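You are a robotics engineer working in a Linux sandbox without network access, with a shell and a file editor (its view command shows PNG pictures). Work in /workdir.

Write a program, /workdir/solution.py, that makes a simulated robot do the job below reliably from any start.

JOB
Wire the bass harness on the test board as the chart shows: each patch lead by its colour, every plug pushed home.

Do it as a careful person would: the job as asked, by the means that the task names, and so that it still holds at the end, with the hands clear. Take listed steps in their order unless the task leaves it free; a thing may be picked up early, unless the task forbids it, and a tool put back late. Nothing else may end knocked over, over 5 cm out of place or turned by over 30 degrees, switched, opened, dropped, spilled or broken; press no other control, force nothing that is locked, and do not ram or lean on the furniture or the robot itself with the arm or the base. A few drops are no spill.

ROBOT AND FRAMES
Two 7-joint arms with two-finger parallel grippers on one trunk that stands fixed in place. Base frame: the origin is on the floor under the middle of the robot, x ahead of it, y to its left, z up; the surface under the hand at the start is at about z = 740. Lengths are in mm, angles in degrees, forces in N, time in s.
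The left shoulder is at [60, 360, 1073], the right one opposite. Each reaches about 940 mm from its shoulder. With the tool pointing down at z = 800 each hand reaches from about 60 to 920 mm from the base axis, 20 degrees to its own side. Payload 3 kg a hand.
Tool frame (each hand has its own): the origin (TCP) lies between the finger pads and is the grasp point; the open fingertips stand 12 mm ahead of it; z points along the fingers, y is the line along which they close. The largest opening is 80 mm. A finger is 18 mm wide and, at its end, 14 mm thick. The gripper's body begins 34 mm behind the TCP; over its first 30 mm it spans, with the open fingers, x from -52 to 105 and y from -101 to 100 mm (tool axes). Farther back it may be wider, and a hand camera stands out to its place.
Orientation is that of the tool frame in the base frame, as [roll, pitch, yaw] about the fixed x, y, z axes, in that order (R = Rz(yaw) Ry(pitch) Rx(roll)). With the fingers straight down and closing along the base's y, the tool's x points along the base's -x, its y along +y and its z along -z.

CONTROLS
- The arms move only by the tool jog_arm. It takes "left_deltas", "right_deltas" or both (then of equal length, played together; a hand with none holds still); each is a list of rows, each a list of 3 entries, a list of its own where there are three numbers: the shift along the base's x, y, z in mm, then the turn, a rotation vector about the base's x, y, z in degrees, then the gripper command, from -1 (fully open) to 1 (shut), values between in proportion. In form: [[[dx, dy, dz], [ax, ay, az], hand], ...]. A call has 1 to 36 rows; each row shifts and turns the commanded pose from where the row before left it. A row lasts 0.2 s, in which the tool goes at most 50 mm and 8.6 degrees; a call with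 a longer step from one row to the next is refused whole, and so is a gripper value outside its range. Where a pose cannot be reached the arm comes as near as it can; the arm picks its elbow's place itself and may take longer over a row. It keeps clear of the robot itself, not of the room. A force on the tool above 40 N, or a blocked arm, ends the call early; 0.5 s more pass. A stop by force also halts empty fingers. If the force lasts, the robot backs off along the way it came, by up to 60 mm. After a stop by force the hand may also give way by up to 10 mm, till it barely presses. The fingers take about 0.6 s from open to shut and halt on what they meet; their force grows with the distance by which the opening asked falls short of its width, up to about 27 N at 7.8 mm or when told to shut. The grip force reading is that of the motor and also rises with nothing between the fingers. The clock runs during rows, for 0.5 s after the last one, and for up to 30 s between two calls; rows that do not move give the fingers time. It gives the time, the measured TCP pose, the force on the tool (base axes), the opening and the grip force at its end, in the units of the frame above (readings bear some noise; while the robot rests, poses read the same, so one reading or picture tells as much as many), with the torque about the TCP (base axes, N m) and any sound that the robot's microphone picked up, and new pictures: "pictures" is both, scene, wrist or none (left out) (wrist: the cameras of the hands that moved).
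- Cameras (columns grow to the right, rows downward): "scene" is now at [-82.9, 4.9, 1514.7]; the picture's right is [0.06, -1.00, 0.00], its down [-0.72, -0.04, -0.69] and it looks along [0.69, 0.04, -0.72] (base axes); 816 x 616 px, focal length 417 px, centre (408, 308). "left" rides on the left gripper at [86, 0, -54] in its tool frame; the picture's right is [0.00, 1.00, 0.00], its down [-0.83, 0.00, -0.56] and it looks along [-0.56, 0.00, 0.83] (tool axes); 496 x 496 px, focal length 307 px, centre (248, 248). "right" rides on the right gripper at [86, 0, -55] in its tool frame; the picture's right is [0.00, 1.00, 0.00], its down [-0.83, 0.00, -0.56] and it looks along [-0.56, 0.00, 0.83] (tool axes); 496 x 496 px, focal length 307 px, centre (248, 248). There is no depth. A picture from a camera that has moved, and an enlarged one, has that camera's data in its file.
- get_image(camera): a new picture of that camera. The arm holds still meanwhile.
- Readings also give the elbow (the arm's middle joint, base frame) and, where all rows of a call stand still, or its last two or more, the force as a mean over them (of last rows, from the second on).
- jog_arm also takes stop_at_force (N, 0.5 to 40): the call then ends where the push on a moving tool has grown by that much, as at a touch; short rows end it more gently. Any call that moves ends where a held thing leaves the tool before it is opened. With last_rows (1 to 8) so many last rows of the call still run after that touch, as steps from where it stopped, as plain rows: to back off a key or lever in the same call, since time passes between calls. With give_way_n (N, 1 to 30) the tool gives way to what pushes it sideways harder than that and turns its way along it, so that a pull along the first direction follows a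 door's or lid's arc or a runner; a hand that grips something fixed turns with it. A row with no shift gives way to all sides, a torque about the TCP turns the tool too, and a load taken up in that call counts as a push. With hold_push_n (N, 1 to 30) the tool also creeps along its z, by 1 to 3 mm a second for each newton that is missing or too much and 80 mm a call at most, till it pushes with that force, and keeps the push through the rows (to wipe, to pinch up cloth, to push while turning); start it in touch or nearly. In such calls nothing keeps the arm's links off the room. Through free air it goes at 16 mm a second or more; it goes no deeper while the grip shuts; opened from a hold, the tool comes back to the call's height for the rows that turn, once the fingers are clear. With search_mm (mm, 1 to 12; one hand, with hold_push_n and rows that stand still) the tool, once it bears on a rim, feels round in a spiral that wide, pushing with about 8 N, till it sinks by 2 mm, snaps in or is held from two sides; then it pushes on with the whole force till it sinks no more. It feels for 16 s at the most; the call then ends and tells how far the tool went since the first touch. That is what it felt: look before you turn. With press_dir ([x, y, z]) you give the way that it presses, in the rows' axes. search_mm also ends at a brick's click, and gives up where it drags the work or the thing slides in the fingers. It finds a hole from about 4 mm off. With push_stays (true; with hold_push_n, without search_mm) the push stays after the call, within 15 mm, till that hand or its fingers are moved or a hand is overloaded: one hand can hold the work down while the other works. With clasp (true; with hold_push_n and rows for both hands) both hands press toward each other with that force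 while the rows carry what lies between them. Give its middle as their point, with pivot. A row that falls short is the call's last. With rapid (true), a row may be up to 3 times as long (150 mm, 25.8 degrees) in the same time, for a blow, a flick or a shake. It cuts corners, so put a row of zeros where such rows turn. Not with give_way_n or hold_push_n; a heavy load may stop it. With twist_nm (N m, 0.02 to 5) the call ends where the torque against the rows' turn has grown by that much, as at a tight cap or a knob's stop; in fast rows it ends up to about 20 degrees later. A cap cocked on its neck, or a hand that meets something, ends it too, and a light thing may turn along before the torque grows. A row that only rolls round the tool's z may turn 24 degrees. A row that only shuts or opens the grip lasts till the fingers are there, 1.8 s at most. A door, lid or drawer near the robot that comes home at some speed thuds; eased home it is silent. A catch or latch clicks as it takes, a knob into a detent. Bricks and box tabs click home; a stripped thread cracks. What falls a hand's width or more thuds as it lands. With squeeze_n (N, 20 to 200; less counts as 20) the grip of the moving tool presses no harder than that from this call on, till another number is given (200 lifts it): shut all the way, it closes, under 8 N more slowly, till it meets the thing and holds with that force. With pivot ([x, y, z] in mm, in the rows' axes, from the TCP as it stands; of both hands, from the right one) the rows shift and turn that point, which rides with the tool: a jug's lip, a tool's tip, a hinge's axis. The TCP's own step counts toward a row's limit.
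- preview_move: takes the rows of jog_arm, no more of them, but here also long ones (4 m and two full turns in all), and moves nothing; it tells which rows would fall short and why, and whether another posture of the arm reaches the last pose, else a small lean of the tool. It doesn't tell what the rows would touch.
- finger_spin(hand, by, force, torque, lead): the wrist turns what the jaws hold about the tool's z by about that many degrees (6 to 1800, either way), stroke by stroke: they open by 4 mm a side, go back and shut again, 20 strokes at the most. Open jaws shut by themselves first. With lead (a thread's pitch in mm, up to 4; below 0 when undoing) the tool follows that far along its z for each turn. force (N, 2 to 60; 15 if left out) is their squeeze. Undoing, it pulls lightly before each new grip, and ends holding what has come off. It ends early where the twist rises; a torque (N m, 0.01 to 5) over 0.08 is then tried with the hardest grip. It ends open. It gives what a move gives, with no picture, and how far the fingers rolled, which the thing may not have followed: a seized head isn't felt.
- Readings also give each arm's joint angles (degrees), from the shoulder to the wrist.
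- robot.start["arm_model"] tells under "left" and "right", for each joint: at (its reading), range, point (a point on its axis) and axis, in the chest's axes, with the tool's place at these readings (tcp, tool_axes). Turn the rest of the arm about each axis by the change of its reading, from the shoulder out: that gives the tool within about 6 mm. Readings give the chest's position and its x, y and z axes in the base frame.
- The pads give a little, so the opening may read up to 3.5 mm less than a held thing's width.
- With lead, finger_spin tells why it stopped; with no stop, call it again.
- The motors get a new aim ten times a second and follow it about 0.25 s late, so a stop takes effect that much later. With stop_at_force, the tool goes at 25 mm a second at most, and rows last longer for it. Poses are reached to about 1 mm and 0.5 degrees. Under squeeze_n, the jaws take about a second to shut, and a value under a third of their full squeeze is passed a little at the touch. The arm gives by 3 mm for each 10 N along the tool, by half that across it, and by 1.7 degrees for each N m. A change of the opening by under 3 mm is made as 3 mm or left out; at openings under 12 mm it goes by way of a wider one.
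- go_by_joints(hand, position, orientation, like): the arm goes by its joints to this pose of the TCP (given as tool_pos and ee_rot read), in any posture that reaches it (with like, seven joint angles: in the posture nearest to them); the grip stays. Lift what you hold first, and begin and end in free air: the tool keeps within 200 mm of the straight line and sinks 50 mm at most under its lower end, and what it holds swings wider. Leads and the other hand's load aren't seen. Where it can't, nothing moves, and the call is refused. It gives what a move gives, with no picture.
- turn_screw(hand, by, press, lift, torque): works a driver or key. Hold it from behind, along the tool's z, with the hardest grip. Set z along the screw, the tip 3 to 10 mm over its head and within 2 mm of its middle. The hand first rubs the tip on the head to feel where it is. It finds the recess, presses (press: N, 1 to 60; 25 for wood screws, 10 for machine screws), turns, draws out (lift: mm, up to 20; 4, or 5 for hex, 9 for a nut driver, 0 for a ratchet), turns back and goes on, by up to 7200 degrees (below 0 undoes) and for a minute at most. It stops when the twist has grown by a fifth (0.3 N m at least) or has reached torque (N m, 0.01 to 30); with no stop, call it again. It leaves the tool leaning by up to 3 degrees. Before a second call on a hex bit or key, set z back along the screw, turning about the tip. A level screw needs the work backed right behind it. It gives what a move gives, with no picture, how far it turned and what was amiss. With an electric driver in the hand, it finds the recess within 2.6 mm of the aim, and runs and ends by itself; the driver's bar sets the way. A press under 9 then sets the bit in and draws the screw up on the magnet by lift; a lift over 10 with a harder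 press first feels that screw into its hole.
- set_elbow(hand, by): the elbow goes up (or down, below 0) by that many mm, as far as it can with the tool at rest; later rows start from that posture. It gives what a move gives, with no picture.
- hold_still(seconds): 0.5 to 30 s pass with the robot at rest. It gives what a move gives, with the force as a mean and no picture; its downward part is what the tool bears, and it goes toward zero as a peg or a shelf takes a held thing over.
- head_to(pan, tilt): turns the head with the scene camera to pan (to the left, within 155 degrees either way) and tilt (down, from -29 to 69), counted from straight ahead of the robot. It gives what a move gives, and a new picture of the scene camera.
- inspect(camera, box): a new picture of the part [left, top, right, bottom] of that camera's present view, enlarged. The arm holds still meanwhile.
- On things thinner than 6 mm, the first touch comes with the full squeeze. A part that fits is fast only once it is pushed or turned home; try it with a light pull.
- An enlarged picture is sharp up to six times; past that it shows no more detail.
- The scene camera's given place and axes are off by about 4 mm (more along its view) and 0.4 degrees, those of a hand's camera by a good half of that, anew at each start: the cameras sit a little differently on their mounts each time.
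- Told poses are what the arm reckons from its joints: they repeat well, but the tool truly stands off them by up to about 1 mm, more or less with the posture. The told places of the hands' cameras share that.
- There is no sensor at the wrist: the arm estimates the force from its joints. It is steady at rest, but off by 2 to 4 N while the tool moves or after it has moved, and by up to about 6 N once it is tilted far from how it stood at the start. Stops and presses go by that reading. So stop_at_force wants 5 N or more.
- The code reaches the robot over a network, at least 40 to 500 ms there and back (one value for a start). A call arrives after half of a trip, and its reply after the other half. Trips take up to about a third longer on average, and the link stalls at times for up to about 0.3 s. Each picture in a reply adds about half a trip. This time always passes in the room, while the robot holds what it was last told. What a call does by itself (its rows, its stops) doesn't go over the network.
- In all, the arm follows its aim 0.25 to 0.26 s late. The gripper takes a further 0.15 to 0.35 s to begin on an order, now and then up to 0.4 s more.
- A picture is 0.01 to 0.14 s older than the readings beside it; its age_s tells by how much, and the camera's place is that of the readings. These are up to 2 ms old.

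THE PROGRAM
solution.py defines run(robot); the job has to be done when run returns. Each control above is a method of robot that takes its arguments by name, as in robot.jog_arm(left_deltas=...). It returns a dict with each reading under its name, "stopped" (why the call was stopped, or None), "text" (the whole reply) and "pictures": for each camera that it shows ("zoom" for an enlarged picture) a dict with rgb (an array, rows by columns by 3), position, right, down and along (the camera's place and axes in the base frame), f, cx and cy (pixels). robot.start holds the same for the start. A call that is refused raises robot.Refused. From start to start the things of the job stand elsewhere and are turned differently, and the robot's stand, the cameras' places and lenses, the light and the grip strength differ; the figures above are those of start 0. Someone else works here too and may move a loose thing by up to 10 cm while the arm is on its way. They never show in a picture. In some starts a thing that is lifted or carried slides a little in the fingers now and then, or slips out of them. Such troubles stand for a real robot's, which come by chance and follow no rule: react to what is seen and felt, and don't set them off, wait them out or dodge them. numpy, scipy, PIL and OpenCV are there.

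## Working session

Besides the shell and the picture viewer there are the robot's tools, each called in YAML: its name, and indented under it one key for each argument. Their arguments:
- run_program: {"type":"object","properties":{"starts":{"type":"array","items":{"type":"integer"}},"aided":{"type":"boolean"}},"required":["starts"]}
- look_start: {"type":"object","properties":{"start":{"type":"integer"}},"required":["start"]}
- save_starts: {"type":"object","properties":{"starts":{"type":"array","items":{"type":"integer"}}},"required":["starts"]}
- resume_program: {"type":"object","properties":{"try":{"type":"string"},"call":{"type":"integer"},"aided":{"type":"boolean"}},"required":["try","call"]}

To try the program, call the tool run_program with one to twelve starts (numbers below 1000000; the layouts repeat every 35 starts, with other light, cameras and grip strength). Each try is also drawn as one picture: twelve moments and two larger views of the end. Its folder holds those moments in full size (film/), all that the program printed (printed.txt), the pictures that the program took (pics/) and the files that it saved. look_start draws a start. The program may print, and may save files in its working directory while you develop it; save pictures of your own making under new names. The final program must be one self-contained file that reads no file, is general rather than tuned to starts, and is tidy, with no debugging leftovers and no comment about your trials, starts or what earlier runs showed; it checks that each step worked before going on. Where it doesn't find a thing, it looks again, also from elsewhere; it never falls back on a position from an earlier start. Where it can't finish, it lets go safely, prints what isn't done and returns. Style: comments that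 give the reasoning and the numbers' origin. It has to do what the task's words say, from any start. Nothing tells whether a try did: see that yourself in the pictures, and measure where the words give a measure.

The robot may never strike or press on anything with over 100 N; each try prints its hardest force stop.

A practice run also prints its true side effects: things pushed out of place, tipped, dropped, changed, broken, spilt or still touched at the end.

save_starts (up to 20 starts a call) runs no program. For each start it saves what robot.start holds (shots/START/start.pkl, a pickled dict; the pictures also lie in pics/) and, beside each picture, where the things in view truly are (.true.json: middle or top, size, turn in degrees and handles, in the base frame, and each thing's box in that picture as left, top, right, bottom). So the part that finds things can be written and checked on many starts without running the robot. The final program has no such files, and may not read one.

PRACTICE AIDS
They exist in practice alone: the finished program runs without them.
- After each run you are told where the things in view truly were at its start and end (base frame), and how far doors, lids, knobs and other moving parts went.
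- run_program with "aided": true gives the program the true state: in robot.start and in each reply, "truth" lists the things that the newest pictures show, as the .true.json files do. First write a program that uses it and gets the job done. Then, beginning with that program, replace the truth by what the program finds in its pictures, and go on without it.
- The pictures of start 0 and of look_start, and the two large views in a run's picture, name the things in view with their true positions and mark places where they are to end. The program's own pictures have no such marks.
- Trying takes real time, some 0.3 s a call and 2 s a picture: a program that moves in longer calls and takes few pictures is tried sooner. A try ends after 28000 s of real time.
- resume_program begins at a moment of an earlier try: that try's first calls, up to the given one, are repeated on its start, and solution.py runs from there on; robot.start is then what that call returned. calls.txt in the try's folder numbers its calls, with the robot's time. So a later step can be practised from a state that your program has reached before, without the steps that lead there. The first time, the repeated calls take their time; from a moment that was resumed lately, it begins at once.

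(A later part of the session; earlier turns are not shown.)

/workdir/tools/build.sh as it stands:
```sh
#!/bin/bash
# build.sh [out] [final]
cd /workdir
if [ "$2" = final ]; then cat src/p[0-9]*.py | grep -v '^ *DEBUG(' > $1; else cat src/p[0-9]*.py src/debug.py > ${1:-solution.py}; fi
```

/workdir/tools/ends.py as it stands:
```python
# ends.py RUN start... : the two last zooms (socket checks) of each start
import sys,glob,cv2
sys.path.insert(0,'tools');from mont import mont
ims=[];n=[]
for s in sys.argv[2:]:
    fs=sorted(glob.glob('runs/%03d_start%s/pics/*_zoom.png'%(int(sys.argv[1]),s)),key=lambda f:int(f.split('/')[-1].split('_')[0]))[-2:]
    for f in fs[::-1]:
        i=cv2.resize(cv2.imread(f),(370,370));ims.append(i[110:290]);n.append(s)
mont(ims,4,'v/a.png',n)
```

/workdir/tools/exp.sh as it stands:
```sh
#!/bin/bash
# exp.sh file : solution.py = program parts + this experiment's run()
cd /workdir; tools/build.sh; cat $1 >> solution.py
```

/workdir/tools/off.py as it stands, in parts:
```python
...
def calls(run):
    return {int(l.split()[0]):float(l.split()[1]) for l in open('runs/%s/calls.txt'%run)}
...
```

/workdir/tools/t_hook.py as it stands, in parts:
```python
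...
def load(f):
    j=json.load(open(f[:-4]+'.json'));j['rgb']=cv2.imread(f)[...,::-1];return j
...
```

View /workdir/v/a.png

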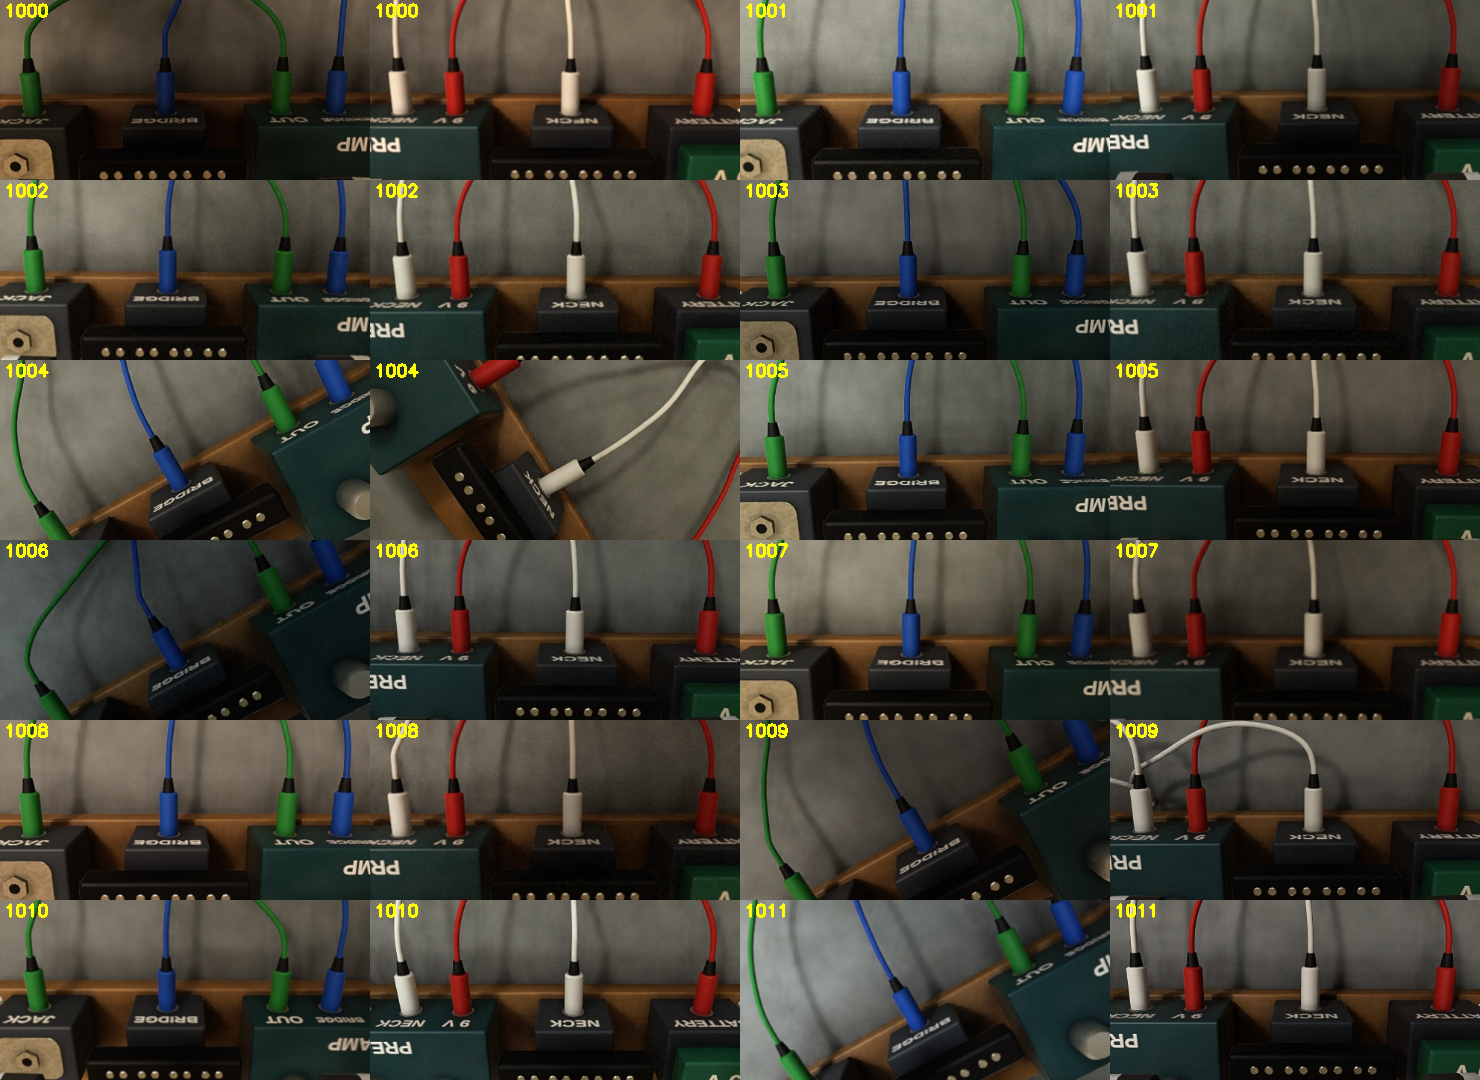

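```bash
cd /workdir && cat > tools/seq.py <<'EOF'
# seq.py RUN_START : pictures with time and camera place
import sys,glob,json
r,s=sys.argv[1].split('_');run='runs/%03d_start%s'%(int(r),s)
cs=[l.split() for l in open(run+'/calls.txt') if l.split()[3] in('get_image','inspect','head_to')]
fs=sorted((int(f.split('/')[-1].split('_')[0]),f) for f in glob.glob(run+'/pics/*.png') if not f.split('/')[-1].startswith('000'))
print(' '.join('%s:%.0f%s%s'%(c[0],float(c[1]),f.split('_')[-1][0],'' if p[2]>1400 else '(%d,%d,%d)'%tuple(p)) for c,(n,f) in zip(cs,fs) for p in [json.load(open(f[:-4]+'.json'))['position']]))
EOF
python3 tools/seq.py 36_1008; python3 - <<'EOF'
import cv2,glob
fs=sorted(glob.glob('runs/036_start1004/film/*'));print(fs[-3:])
z=sorted(glob.glob('runs/036_start1004/pics/*_zoom.png'),key=lambda f:int(f.split('/')[-1].split('_')[0]))[-2:]
cv2.imwrite('v/a.png',cv2.hconcat([cv2.resize(cv2.imread(f),(480,480)) for f in z]))
EOF
```

```text
3:6s 4:6z 6:12z(331,14,900) 8:15z(438,163,824) 11:23z(332,-125,899) 13:26z(439,-273,825) 15:30s 16:30z 17:31s 18:32z 19:33z 21:37l(441,335,1070) 23:38l(411,385,1070) 25:40l(411,285,1070) 27:47l(313,361,838) 37:78l(349,156,892) 39:82l(467,70,943) 41:85z(439,-10,827) 43:87l(383,23,829) 50:99z(428,-9,814) 57:115l(492,96,939) 59:119l(436,32,825) 66:131z(427,153,813) 73:148s 74:149z 75:151z 77:154r(427,-402,1070) 79:157r(398,-352,1070) 81:158r(397,-452,1070) 83:165r(322,-369,838) 97:203r(338,-185,888) 101:210s 102:211z 103:213z 105:217r(433,-428,1069) 107:220r(377,-420,1069) 109:221r(452,-484,1069) 111:227r(438,-444,825) 127:274r(458,-100,941) 129:277z(440,65,825) 131:280r(379,-82,827) 138:292z(425,64,814) 148:312r(482,-138,940) 152:324z(439,-47,824) 154:327l(420,-70,825) 161:338z(424,-45,814) 169:358s 170:359z 171:360z 173:365l(437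,208,1071) 175:367l(407,259,1070) 177:369l(407,159,1071) 179:374l(296,207,839) 189:407l(348,-54,887) 192:416r(467,-140,940) 194:419z(439,-195,824) 196:421r(385,-189,826) 203:432z(423,-195,812) 210:450r(500,-113,939) 212:454z(440,-82,823) 214:456r(434,-169,824) 221:468z(424,-84,813) 230:487s 231:488z 232:489z 234:494r(580,-462,1070) 236:496r(550,-413,1070) 238:498r(550,-512,1070) 240:503r(470,-440,838) 250:538r(335,-365,889) 252:543r(478,-280,940) 254:546r(392,-316,825) 261:557z(423,-283,813) 268:574r(465,-237,939) 270:577z(440,-118,823) 272:580r(414,-280,824) 279:591z(425,-119,814) 290:616z(524,52,988) 295:627z(525,-182,989)
['runs/036_start1004/film/09_410s.png', 'runs/036_start1004/film/10_560s.png', 'runs/036_start1004/film/11_661s.png']
```

View /workdir/v/a.png

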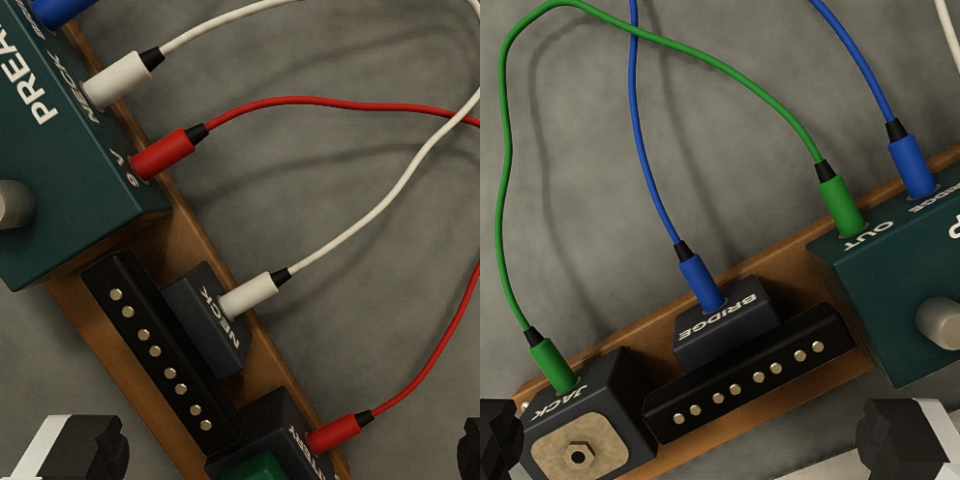

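```bash
cd /workdir && sed -n 82,97p runs/036_start1008/calls.txt | tr '\n' ';'; cat > /tmp/exp.py <<'EOF'

def run(robot):
    r=robot.start
    print(r['text'][:700])
EOF
tools/exp.sh /tmp/exp.py
```

```text
82 164.7 s jog_arm;83 164.8 s get_image;84 166.0 s jog_arm;85 169.2 s jog_arm;86 172.1 s jog_arm;87 172.8 s jog_arm;88 174.8 s jog_arm;89 176.8 s jog_arm;90 178.3 s jog_arm;91 186.2 s jog_arm;92 187.5 s jog_arm;93 194.1 s jog_arm;94 198.9 s jog_arm;95 201.3 s jog_arm;96 203.3 s jog_arm;97 203.4 s get_image;
```

resume_program:
  try: "036_start1008"
  call: 87

```text
start 1008: the program ran to its end; ended at 173 s after 0 calls; force stops 1, the hardest at 40 N; side effects: white patch lead is still touched; picture: runs/037_start1008/film.png
truly, at the start (base frame, mm): red patch lead middle [437.0, 329.0, 743.0]; red plug middle [532.0, 370.0, 746.0], turned -78.0 degrees; red plug middle [540.0, 333.0, 746.0], turned -78.0 degrees; white patch lead middle [432.0, -415.0, 743.0]; white plug middle [522.0, -359.0, 746.0], turned -69.0 degrees; white plug middle [536.0, -394.0, 746.0], turned -68.0 degrees; blue patch lead middle [435.0, 221.0, 743.0]; blue plug middle [541.0, 214.0, 746.0], turned -104.0 degrees; blue plug middle [532.0, 177.0, 746.0], turned -104.0 degrees; green patch lead middle [582.0, -479.0, 743.0]; green plug middle [668.0, -417.0, 746.0], turned -65.0 degrees; green plug middle [684.0, -452.0, 746.0], turned -65.0 degrees; wiring chart middle [802.0, -18.0, 873.0], turned -85.0 degrees
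truly, at the end (base frame, mm): red patch lead middle [488.0, 72.0, 761.0]; red plug middle [579.0, 153.0, 780.0], turned -90.0 degrees; red plug middle [579.0, -11.0, 780.0], turned -90.0 degrees; white patch lead middle [427.0, -417.0, 743.0]; white plug middle [515.0, -361.0, 746.0], turned -75.0 degrees; white plug middle [530.0, -396.0, 746.0], turned -62.0 degrees; blue patch lead middle [435.0, 221.0, 743.0]; blue plug middle [541.0, 214.0, 746.0], turned -104.0 degrees; blue plug middle [532.0, 177.0, 746.0], turned -104.0 degrees; green patch lead middle [582.0, -479.0, 743.0]; green plug middle [668.0, -417.0, 746.0], turned -65.0 degrees; green plug middle [684.0, -452.0, 746.0], turned -65.0 degrees
t: 172.8
left_tool_pos: [400.0, 514.4, 1059.8]
left_ee_rot: [-180.0, 0.2, -179.9]
left_force: [2.0, -1.3, -1.5]
left_ft_torque: [0.19, 0.32, 0.01]
left_grip_width: 19.2
left_grip_force: 0.0
left_joint angles: [2.3, -33.5, -25.0, 150.0, -15.3, 61.6, -11.6]
left_elbow: [-49.9, 399.0, 1378.0]
right_tool_pos: [364.7, -443.5, 752.5]
right_ee_rot: [-180.0, 0.2, 117.5]
right_force: [-2.1, -0.4, 9.6]
right_ft_torque: [0.02, -0.06, -0.12]
right_grip_width: 2.5
right_grip_force: 27.9
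right_joint angles: [-14.7, 17.8, -1.2, 166.7, -2.6, -4.6, 49.2]
right_elbow: [229.2, -406.0, 1348.9]
right joints allow a turn about the tool's z of: [130.0, -310.0]
chest position: [-0.0, 0.1, 1072.9]
chest axes: [[1.0,
```

```bash
cd /workdir && cp final_036.py solution.py && md5sum solution.py
```

```text
d37267d696ac1ea0f0665d21216c70ec  solution.py
```

run_program:
  starts: [1012,1013,1014,1015,1016,1017,1018,1019,1020,1021,1022,1023]

```text
start 1012: the program ran to its end; ended at 599 s after 281 calls; force stops 0; side effects: none; picture: runs/038_start1012/film.png
truly, at the start (base frame, mm): red patch lead middle [785.0, 278.0, 745.0]; red plug middle [877.0, 301.0, 746.0], turned -88.0 degrees; red plug middle [878.0, 263.0, 746.0], turned -88.0 degrees; white patch lead middle [676.0, -401.0, 743.0]; white plug middle [775.0, -364.0, 746.0], turned -80.0 degrees; white plug middle [782.0, -401.0, 746.0], turned -79.0 degrees; blue patch lead middle [621.0, 306.0, 743.0]; blue plug middle [725.0, 289.0, 746.0], turned -110.0 degrees; blue plug middle [713.0, 253.0, 746.0], turned -110.0 degrees; green patch lead middle [618.0, -491.0, 743.0]; green plug middle [717.0, -454.0, 746.0], turned -80.0 degrees; green plug middle [724.0, -492.0, 746.0], turned -80.0 degrees
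truly, at the end (base frame, mm): red patch lead middle [642.0, 67.0, 762.0]; red plug middle [729.0, -11.0, 780.0], turned 90.0 degrees; red plug middle [729.0, 153.0, 780.0], turned 91.0 degrees; white patch lead middle [631.0, 9.0, 770.0]; white plug middle [731.0, -47.0, 780.0], turned 90.0 degrees; white plug middle [731.0, 65.0, 780.0], turned 90.0 degrees; blue patch lead middle [632.0, -138.0, 765.0]; blue plug middle [732.0, -195.0, 780.0], turned 90.0 degrees; blue plug middle [732.0, -83.0, 780.0], turned 90.0 degrees; green patch lead middle [636.0, -200.0, 768.0]; green plug middle [732.0, -119.0, 780.0], turned -90.0 degrees; green plug middle [732.0, -283.0, 780.0], turned -90.0 degrees
All eight plugs are home.

start 1013: the program ran to its end; ended at 646 s after 279 calls; force stops 0; side effects: none; picture: runs/038_start1013/film.png
truly, at the start (base frame, mm): red patch lead middle [609.0, 473.0, 743.0]; red plug middle [713.0, 473.0, 746.0], turned -100.0 degrees; red plug middle [706.0, 436.0, 746.0], turned -100.0 degrees; white patch lead middle [572.0, -270.0, 743.0]; white plug middle [678.0, -275.0, 746.0], turned -103.0 degrees; white plug middle [670.0, -312.0, 746.0], turned -103.0 degrees; blue patch lead middle [543.0, 321.0, 743.0]; blue plug middle [649.0, 312.0, 746.0], turned -105.0 degrees; blue plug middle [639.0, 276.0, 746.0], turned -105.0 degrees; green patch lead middle [719.0, -375.0, 743.0]; green plug middle [825.0, -376.0, 746.0], turned -101.0 degrees; green plug middle [818.0, -413.0, 746.0], turned -101.0 degrees
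truly, at the end (base frame, mm): red patch lead middle [588.0, 172.0, 762.0]; red plug middle [679.0, 89.0, 780.0], turned 90.0 degrees; red plug middle [679.0, 253.0, 780.0], turned 90.0 degrees; white patch lead middle [583.0, 110.0, 760.0]; white plug middle [681.0, 165.0, 780.0], turned -90.0 degrees; white plug middle [681.0, 53.0, 780.0], turned -90.0 degrees; blue patch lead middle [584.0, -34.0, 758.0]; blue plug middle [681.0, -95.0, 780.0], turned 90.0 degrees; blue plug middle [681.0, 17.0, 780.0], turned 90.0 degrees; green patch lead middle [588.0, -103.0, 762.0]; green plug middle [681.0, -19.0, 780.0], turned -90.0 degrees; green plug middle [681.0, -183.0, 780.0], turned -90.0 degrees
All eight plugs are home.

start 1014: the program ran to its end; ended at 725 s after 310 calls; force stops 0; side effects: none; picture: runs/038_start1014/film.png
truly, at the start (base frame, mm): red patch lead middle [791.0, 262.0, 743.0]; red plug middle [862.0, 268.0, 746.0], turned -55.0 degrees; red plug middle [884.0, 237.0, 746.0], turned -55.0 degrees; white patch lead middle [532.0, -382.0, 743.0]; white plug middle [615.0, -317.0, 746.0], turned -62.0 degrees; white plug middle [633.0, -350.0, 746.0], turned -62.0 degrees; blue patch lead middle [625.0, 252.0, 743.0]; blue plug middle [703.0, 325.0, 746.0], turned -58.0 degrees; blue plug middle [723.0, 293.0, 746.0], turned -58.0 degrees; green patch lead middle [769.0, -327.0, 743.0]; green plug middle [874.0, -343.0, 746.0], turned -109.0 degrees; green plug middle [862.0, -379.0, 746.0], turned -109.0 degrees
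truly, at the end (base frame, mm): red patch lead middle [611.0, 133.0, 765.0]; red plug middle [679.0, 203.0, 780.0], turned 90.0 degrees; red plug middle [679.0, 39.0, 780.0], turned -90.0 degrees; white patch lead middle [582.0, 59.0, 764.0]; white plug middle [681.0, 3.0, 780.0], turned 90.0 degrees; white plug middle [681.0, 115.0, 780.0], turned 90.0 degrees; blue patch lead middle [582.0, -89.0, 760.0]; blue plug middle [681.0, -33.0, 780.0], turned -90.0 degrees; blue plug middle [681.0, -145.0, 780.0], turned -90.0 degrees; green patch lead middle [588.0, -147.0, 762.0]; green plug middle [681.0, -69.0, 780.0], turned -90.0 degrees; green plug middle [681.0, -233.0, 780.0], turned -90.0 degrees
All eight plugs are home.

start 1015: the program ran to its end; ended at 623 s after 309 calls; force stops 0; side effects: none; picture: runs/038_start1015/film.png
truly, at the start (base frame, mm): red patch lead middle [743.0, 343.0, 743.0]; red plug middle [844.0, 365.0, 746.0], turned -88.0 degrees; red plug middle [845.0, 327.0, 746.0], turned -88.0 degrees; white patch lead middle [571.0, -262.0, 743.0]; white plug middle [677.0, -262.0, 746.0], turned -100.0 degrees; white plug middle [671.0, -299.0, 746.0], turned -100.0 degrees; blue patch lead middle [652.0, 321.0, 744.0]; blue plug middle [741.0, 379.0, 746.0], turned -68.0 degrees; blue plug middle [756.0, 344.0, 746.0], turned -66.0 degrees; green patch lead middle [563.0, -329.0, 743.0]; green plug middle [669.0, -338.0, 746.0], turned -105.0 degrees; green plug middle [659.0, -375.0, 746.0], turned -105.0 degrees
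truly, at the end (base frame, mm): red patch lead middle [589.0, 170.0, 760.0]; red plug middle [679.0, 253.0, 780.0], turned -89.0 degrees; red plug middle [679.0, 89.0, 780.0], turned -90.0 degrees; white patch lead middle [583.0, 110.0, 760.0]; white plug middle [681.0, 165.0, 780.0], turned -90.0 degrees; white plug middle [681.0, 53.0, 780.0], turned -90.0 degrees; blue patch lead middle [583.0, -34.0, 760.0]; blue plug middle [681.0, 17.0, 780.0], turned -90.0 degrees; blue plug middle [681.0, -95.0, 780.0], turned -90.0 degrees; green patch lead middle [587.0, -100.0, 763.0]; green plug middle [681.0, -19.0, 780.0], turned -90.0 degrees; green plug middle [682.0, -183.0, 780.0], turned -90.0 degrees
All eight plugs are home.

start 1016: the program ran to its end; ended at 673 s after 292 calls; force stops 0; side effects: none; picture: runs/038_start1016/film.png
truly, at the start (base frame, mm): red patch lead middle [791.0, 385.0, 743.0]; red plug middle [894.0, 377.0, 746.0], turned -105.0 degrees; red plug middle [884.0, 340.0, 746.0], turned -105.0 degrees; white patch lead middle [811.0, -430.0, 743.0]; white plug middle [886.0, -359.0, 746.0], turned -57.0 degrees; white plug middle [906.0, -391.0, 746.0], turned -57.0 degrees; blue patch lead middle [684.0, 274.0, 743.0]; blue plug middle [788.0, 295.0, 746.0], turned -89.0 degrees; blue plug middle [789.0, 257.0, 746.0], turned -89.0 degrees; green patch lead middle [641.0, -420.0, 743.0]; green plug middle [741.0, -455.0, 746.0], turned -120.0 degrees; green plug middle [723.0, -488.0, 746.0], turned -120.0 degrees
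truly, at the end (base frame, mm): red patch lead middle [637.0, 71.0, 765.0]; red plug middle [729.0, -11.0, 780.0], turned 90.0 degrees; red plug middle [729.0, 153.0, 780.0], turned 90.0 degrees; white patch lead middle [632.0, 9.0, 766.0]; white plug middle [731.0, -47.0, 780.0], turned 90.0 degrees; white plug middle [731.0, 65.0, 780.0], turned 90.0 degrees; blue patch lead middle [632.0, -140.0, 761.0]; blue plug middle [731.0, -83.0, 780.0], turned -90.0 degrees; blue plug middle [731.0, -195.0, 780.0], turned -90.0 degrees; green patch lead middle [638.0, -199.0, 762.0]; green plug middle [731.0, -119.0, 780.0], turned -90.0 degrees; green plug middle [731.0, -283.0, 780.0], turned -90.0 degrees
All eight plugs are home.

start 1017: the program ran to its end; ended at 588 s after 267 calls; force stops 0; side effects: none; picture: runs/038_start1017/film.png
truly, at the start (base frame, mm): red patch lead middle [638.0, 317.0, 743.0]; red plug middle [741.0, 332.0, 746.0], turned -92.0 degrees; red plug middle [739.0, 294.0, 746.0], turned -92.0 degrees; white patch lead middle [584.0, -365.0, 743.0]; white plug middle [681.0, -408.0, 746.0], turned -125.0 degrees; white plug middle [659.0, -440.0, 746.0], turned -125.0 degrees; blue patch lead middle [529.0, 128.0, 743.0]; blue plug middle [635.0, 138.0, 746.0], turned -95.0 degrees; blue plug middle [631.0, 100.0, 746.0], turned -95.0 degrees; green patch lead middle [656.0, -522.0, 743.0]; green plug middle [762.0, -512.0, 746.0], turned -95.0 degrees; green plug middle [758.0, -550.0, 746.0], turned -95.0 degrees
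truly, at the end (base frame, mm): red patch lead middle [588.0, 22.0, 763.0]; red plug middle [679.0, -61.0, 780.0], turned 90.0 degrees; red plug middle [679.0, 103.0, 780.0], turned 90.0 degrees; white patch lead middle [583.0, -41.0, 759.0]; white plug middle [681.0, 15.0, 780.0], turned -90.0 degrees; white plug middle [681.0, -97.0, 780.0], turned -90.0 degrees; blue patch lead middle [583.0, -188.0, 760.0]; blue plug middle [682.0, -133.0, 780.0], turned -90.0 degrees; blue plug middle [682.0, -245.0, 780.0], turned -90.0 degrees; green patch lead middle [587.0, -250.0, 764.0]; green plug middle [682.0, -169.0, 780.0], turned -90.0 degrees; green plug middle [682.0, -333.0, 780.0], turned -90.0 degrees
All eight plugs are home.

start 1018: the program ran to its end; ended at 775 s after 312 calls; force stops 0; side effects: none; picture: runs/038_start1018/film.png
truly, at the start (base frame, mm): red patch lead middle [455.0, 344.0, 743.0]; red plug middle [558.0, 344.0, 746.0], turned -100.0 degrees; red plug middle [551.0, 307.0, 746.0], turned -100.0 degrees; white patch lead middle [692.0, -331.0, 744.0]; white plug middle [755.0, -243.0, 746.0], turned -64.0 degrees; white plug middle [771.0, -277.0, 746.0], turned -64.0 degrees; blue patch lead middle [408.0, 212.0, 743.0]; blue plug middle [513.0, 226.0, 746.0], turned -93.0 degrees; blue plug middle [512.0, 188.0, 746.0], turned -93.0 degrees; green patch lead middle [667.0, -402.0, 743.0]; green plug middle [762.0, -449.0, 746.0], turned -127.0 degrees; green plug middle [739.0, -480.0, 746.0], turned -127.0 degrees; wiring chart middle [785.0, 58.0, 873.0], turned -91.0 degrees
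truly, at the end (base frame, mm): red patch lead middle [488.0, 67.0, 761.0]; red plug middle [579.0, 153.0, 780.0], turned -89.0 degrees; red plug middle [579.0, -11.0, 780.0], turned -90.0 degrees; white patch lead middle [485.0, -6.0, 761.0]; white plug middle [581.0, 65.0, 780.0], turned -90.0 degrees; white plug middle [581.0, -47.0, 780.0], turned -90.0 degrees; blue patch lead middle [483.0, -140.0, 759.0]; blue plug middle [581.0, -83.0, 780.0], turned -90.0 degrees; blue plug middle [581.0, -195.0, 780.0], turned -90.0 degrees; green patch lead middle [488.0, -201.0, 760.0]; green plug middle [581.0, -119.0, 780.0], turned -90.0 degrees; green plug middle [581.0, -283.0, 780.0], turned -90.0 degrees
Trying again: the left arm met with a force.
All eight plugs are home.

start 1019: the program ran to its end; ended at 646 s after 301 calls; force stops 0; side effects: none; picture: runs/038_start1019/film.png
truly, at the start (base frame, mm): red patch lead middle [530.0, 274.0, 743.0]; red plug middle [618.0, 328.0, 746.0], turned -69.0 degrees; red plug middle [632.0, 293.0, 746.0], turned -69.0 degrees; white patch lead middle [649.0, -439.0, 743.0]; white plug middle [751.0, -411.0, 746.0], turned -85.0 degrees; white plug middle [754.0, -449.0, 746.0], turned -85.0 degrees; blue patch lead middle [743.0, 175.0, 743.0]; blue plug middle [840.0, 163.0, 746.0], turned -93.0 degrees; blue plug middle [838.0, 125.0, 746.0], turned -93.0 degrees; green patch lead middle [755.0, -465.0, 743.0]; green plug middle [854.0, -423.0, 746.0], turned -99.0 degrees; green plug middle [849.0, -461.0, 746.0], turned -99.0 degrees
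truly, at the end (base frame, mm): red patch lead middle [587.0, 22.0, 764.0]; red plug middle [679.0, 103.0, 780.0], turned -90.0 degrees; red plug middle [679.0, -61.0, 780.0], turned -90.0 degrees; white patch lead middle [581.0, -41.0, 768.0]; white plug middle [682.0, -97.0, 780.0], turned 90.0 degrees; white plug middle [681.0, 15.0, 780.0], turned 90.0 degrees; blue patch lead middle [587.0, -207.0, 762.0]; blue plug middle [682.0, -245.0, 780.0], turned 90.0 degrees; blue plug middle [681.0, -133.0, 780.0], turned 90.0 degrees; green patch lead middle [594.0, -247.0, 766.0]; green plug middle [682.0, -333.0, 780.0], turned 90.0 degrees; green plug middle [681.0, -169.0, 780.0], turned -90.0 degrees
All eight plugs are home.

start 1020: the program ran to its end; ended at 579 s after 270 calls; force stops 0; side effects: none; picture: runs/038_start1020/film.png
truly, at the start (base frame, mm): red patch lead middle [681.0, 401.0, 743.0]; red plug middle [771.0, 351.0, 746.0], turned -130.0 degrees; red plug middle [747.0, 322.0, 746.0], turned -130.0 degrees; white patch lead middle [603.0, -370.0, 743.0]; white plug middle [709.0, -375.0, 746.0], turned -103.0 degrees; white plug middle [700.0, -412.0, 746.0], turned -103.0 degrees; blue patch lead middle [748.0, 287.0, 743.0]; blue plug middle [855.0, 297.0, 746.0], turned -99.0 degrees; blue plug middle [848.0, 259.0, 746.0], turned -99.0 degrees; green patch lead middle [643.0, -455.0, 743.0]; green plug middle [742.0, -493.0, 746.0], turned -122.0 degrees; green plug middle [722.0, -526.0, 746.0], turned -122.0 degrees
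truly, at the end (base frame, mm): red patch lead middle [637.0, 71.0, 765.0]; red plug middle [729.0, -11.0, 780.0], turned 90.0 degrees; red plug middle [729.0, 153.0, 780.0], turned 90.0 degrees; white patch lead middle [631.0, 10.0, 765.0]; white plug middle [731.0, 65.0, 780.0], turned -90.0 degrees; white plug middle [731.0, -47.0, 780.0], turned -90.0 degrees; blue patch lead middle [633.0, -134.0, 762.0]; blue plug middle [732.0, -195.0, 780.0], turned 90.0 degrees; blue plug middle [731.0, -83.0, 780.0], turned 90.0 degrees; green patch lead middle [638.0, -200.0, 762.0]; green plug middle [731.0, -119.0, 780.0], turned -90.0 degrees; green plug middle [732.0, -283.0, 780.0], turned -90.0 degrees
All eight plugs are home.

start 1021: the program ran to its end; ended at 673 s after 292 calls; force stops 0; side effects: none; picture: runs/038_start1021/film.png
truly, at the start (base frame, mm): red patch lead middle [833.0, 316.0, 743.0]; red plug middle [932.0, 286.0, 746.0], turned -118.0 degrees; red plug middle [915.0, 252.0, 746.0], turned -117.0 degrees; white patch lead middle [739.0, -359.0, 743.0]; white plug middle [845.0, -372.0, 746.0], turned -108.0 degrees; white plug middle [833.0, -409.0, 746.0], turned -108.0 degrees; blue patch lead middle [562.0, 207.0, 743.0]; blue plug middle [663.0, 240.0, 746.0], turned -82.0 degrees; blue plug middle [668.0, 203.0, 746.0], turned -82.0 degrees; green patch lead middle [799.0, -460.0, 743.0]; green plug middle [905.0, -449.0, 746.0], turned -94.0 degrees
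truly, at the end (base frame, mm): red patch lead middle [637.0, 72.0, 765.0]; red plug middle [729.0, -11.0, 780.0], turned 90.0 degrees; red plug middle [729.0, 153.0, 779.0], turned 90.0 degrees; white patch lead middle [631.0, 10.0, 766.0]; white plug middle [731.0, 65.0, 780.0], turned -90.0 degrees; white plug middle [732.0, -47.0, 780.0], turned -90.0 degrees; blue patch lead middle [635.0, -145.0, 757.0]; blue plug middle [732.0, -83.0, 780.0], turned -90.0 degrees; blue plug middle [732.0, -195.0, 780.0], turned -90.0 degrees; green patch lead middle [638.0, -200.0, 761.0]; green plug middle [732.0, -119.0, 780.0], turned -90.0 degrees; green plug middle [732.0, -283.0, 780.0], turned -90.0 degrees
All eight plugs are home.

start 1022: the program ran to its end; ended at 868 s after 383 calls; force stops 0; side effects: none; picture: runs/038_start1022/film.png
truly, at the start (base frame, mm): red patch lead middle [519.0, 284.0, 743.0]; red plug middle [617.0, 317.0, 746.0], turned -82.0 degrees; red plug middle [622.0, 279.0, 746.0], turned -82.0 degrees; white patch lead middle [750.0, -371.0, 743.0]; white plug middle [840.0, -338.0, 746.0], turned -124.0 degrees; white plug middle [819.0, -370.0, 746.0], turned -124.0 degrees; blue patch lead middle [494.0, 138.0, 743.0]; blue plug middle [572.0, 209.0, 746.0], turned -58.0 degrees; blue plug middle [592.0, 177.0, 746.0], turned -58.0 degrees; green patch lead middle [696.0, -497.0, 743.0]; green plug middle [802.0, -506.0, 746.0], turned -106.0 degrees; green plug middle [792.0, -543.0, 746.0], turned -106.0 degrees; wiring chart middle [856.0, -79.0, 873.0], turned -90.0 degrees
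truly, at the end (base frame, mm): red patch lead middle [539.0, 22.0, 760.0]; red plug middle [629.0, 103.0, 780.0], turned -90.0 degrees; red plug middle [629.0, -61.0, 780.0], turned -90.0 degrees; white patch lead middle [568.0, -76.0, 764.0]; white plug middle [631.0, 15.0, 780.0], turned -90.0 degrees; white plug middle [631.0, -97.0, 780.0], turned -90.0 degrees; blue patch lead middle [533.0, -189.0, 759.0]; blue plug middle [631.0, -133.0, 780.0], turned -90.0 degrees; blue plug middle [631.0, -245.0, 780.0], turned -90.0 degrees; green patch lead middle [538.0, -253.0, 763.0]; green plug middle [631.0, -169.0, 780.0], turned -90.0 degrees; green plug middle [631.0, -333.0, 780.0], turned -90.0 degrees
Trying again: the white plug doesn't show between the fingers.
Trying again: the white plug sits badly in the fingers.
Trying again: the white plug sits badly in the fingers.
All eight plugs are home.

start 1023: the program ran to its end; ended at 666 s after 300 calls; force stops 0; side effects: none; picture: runs/038_start1023/film.png
truly, at the start (base frame, mm): red patch lead middle [706.0, 265.0, 743.0]; red plug middle [809.0, 267.0, 746.0], turned -99.0 degrees; red plug middle [803.0, 229.0, 746.0], turned -99.0 degrees; white patch lead middle [535.0, -377.0, 743.0]; white plug middle [630.0, -425.0, 746.0], turned -127.0 degrees; white plug middle [607.0, -455.0, 746.0], turned -127.0 degrees; blue patch lead middle [704.0, 158.0, 743.0]; blue plug middle [783.0, 176.0, 746.0], turned -53.0 degrees; blue plug middle [806.0, 145.0, 746.0], turned -53.0 degrees; green patch lead middle [678.0, -518.0, 743.0]; green plug middle [767.0, -460.0, 746.0], turned -67.0 degrees; green plug middle [781.0, -495.0, 746.0], turned -67.0 degrees; wiring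 chart middle [867.0, -116.0, 873.0], turned -84.0 degrees
truly, at the end (base frame, mm): red patch lead middle [539.0, 20.0, 760.0]; red plug middle [629.0, -61.0, 780.0], turned 90.0 degrees; red plug middle [629.0, 103.0, 780.0], turned 91.0 degrees; white patch lead middle [533.0, -39.0, 760.0]; white plug middle [631.0, 15.0, 780.0], turned -90.0 degrees; white plug middle [632.0, -97.0, 780.0], turned -90.0 degrees; blue patch lead middle [548.0, -156.0, 761.0]; blue plug middle [631.0, -133.0, 780.0], turned -89.0 degrees; blue plug middle [632.0, -245.0, 780.0], turned -90.0 degrees; green patch lead middle [539.0, -250.0, 760.0]; green plug middle [631.0, -169.0, 780.0], turned -90.0 degrees; green plug middle [632.0, -333.0, 780.0], turned -90.0 degrees
All eight plugs are home.
```

```bash
cd /workdir && md5sum solution.py final_036.py && ls && wc -l solution.py
```

```text
d37267d696ac1ea0f0665d21216c70ec  solution.py
d37267d696ac1ea0f0665d21216c70ec  final_036.py
__pycache__
boards.pkl
final_036.py
frames.pkl
pics
runs
shots
solution.py
src
src_019
src_026
src_027
src_028
src_035
start0
tools
v
1680 solution.py
```

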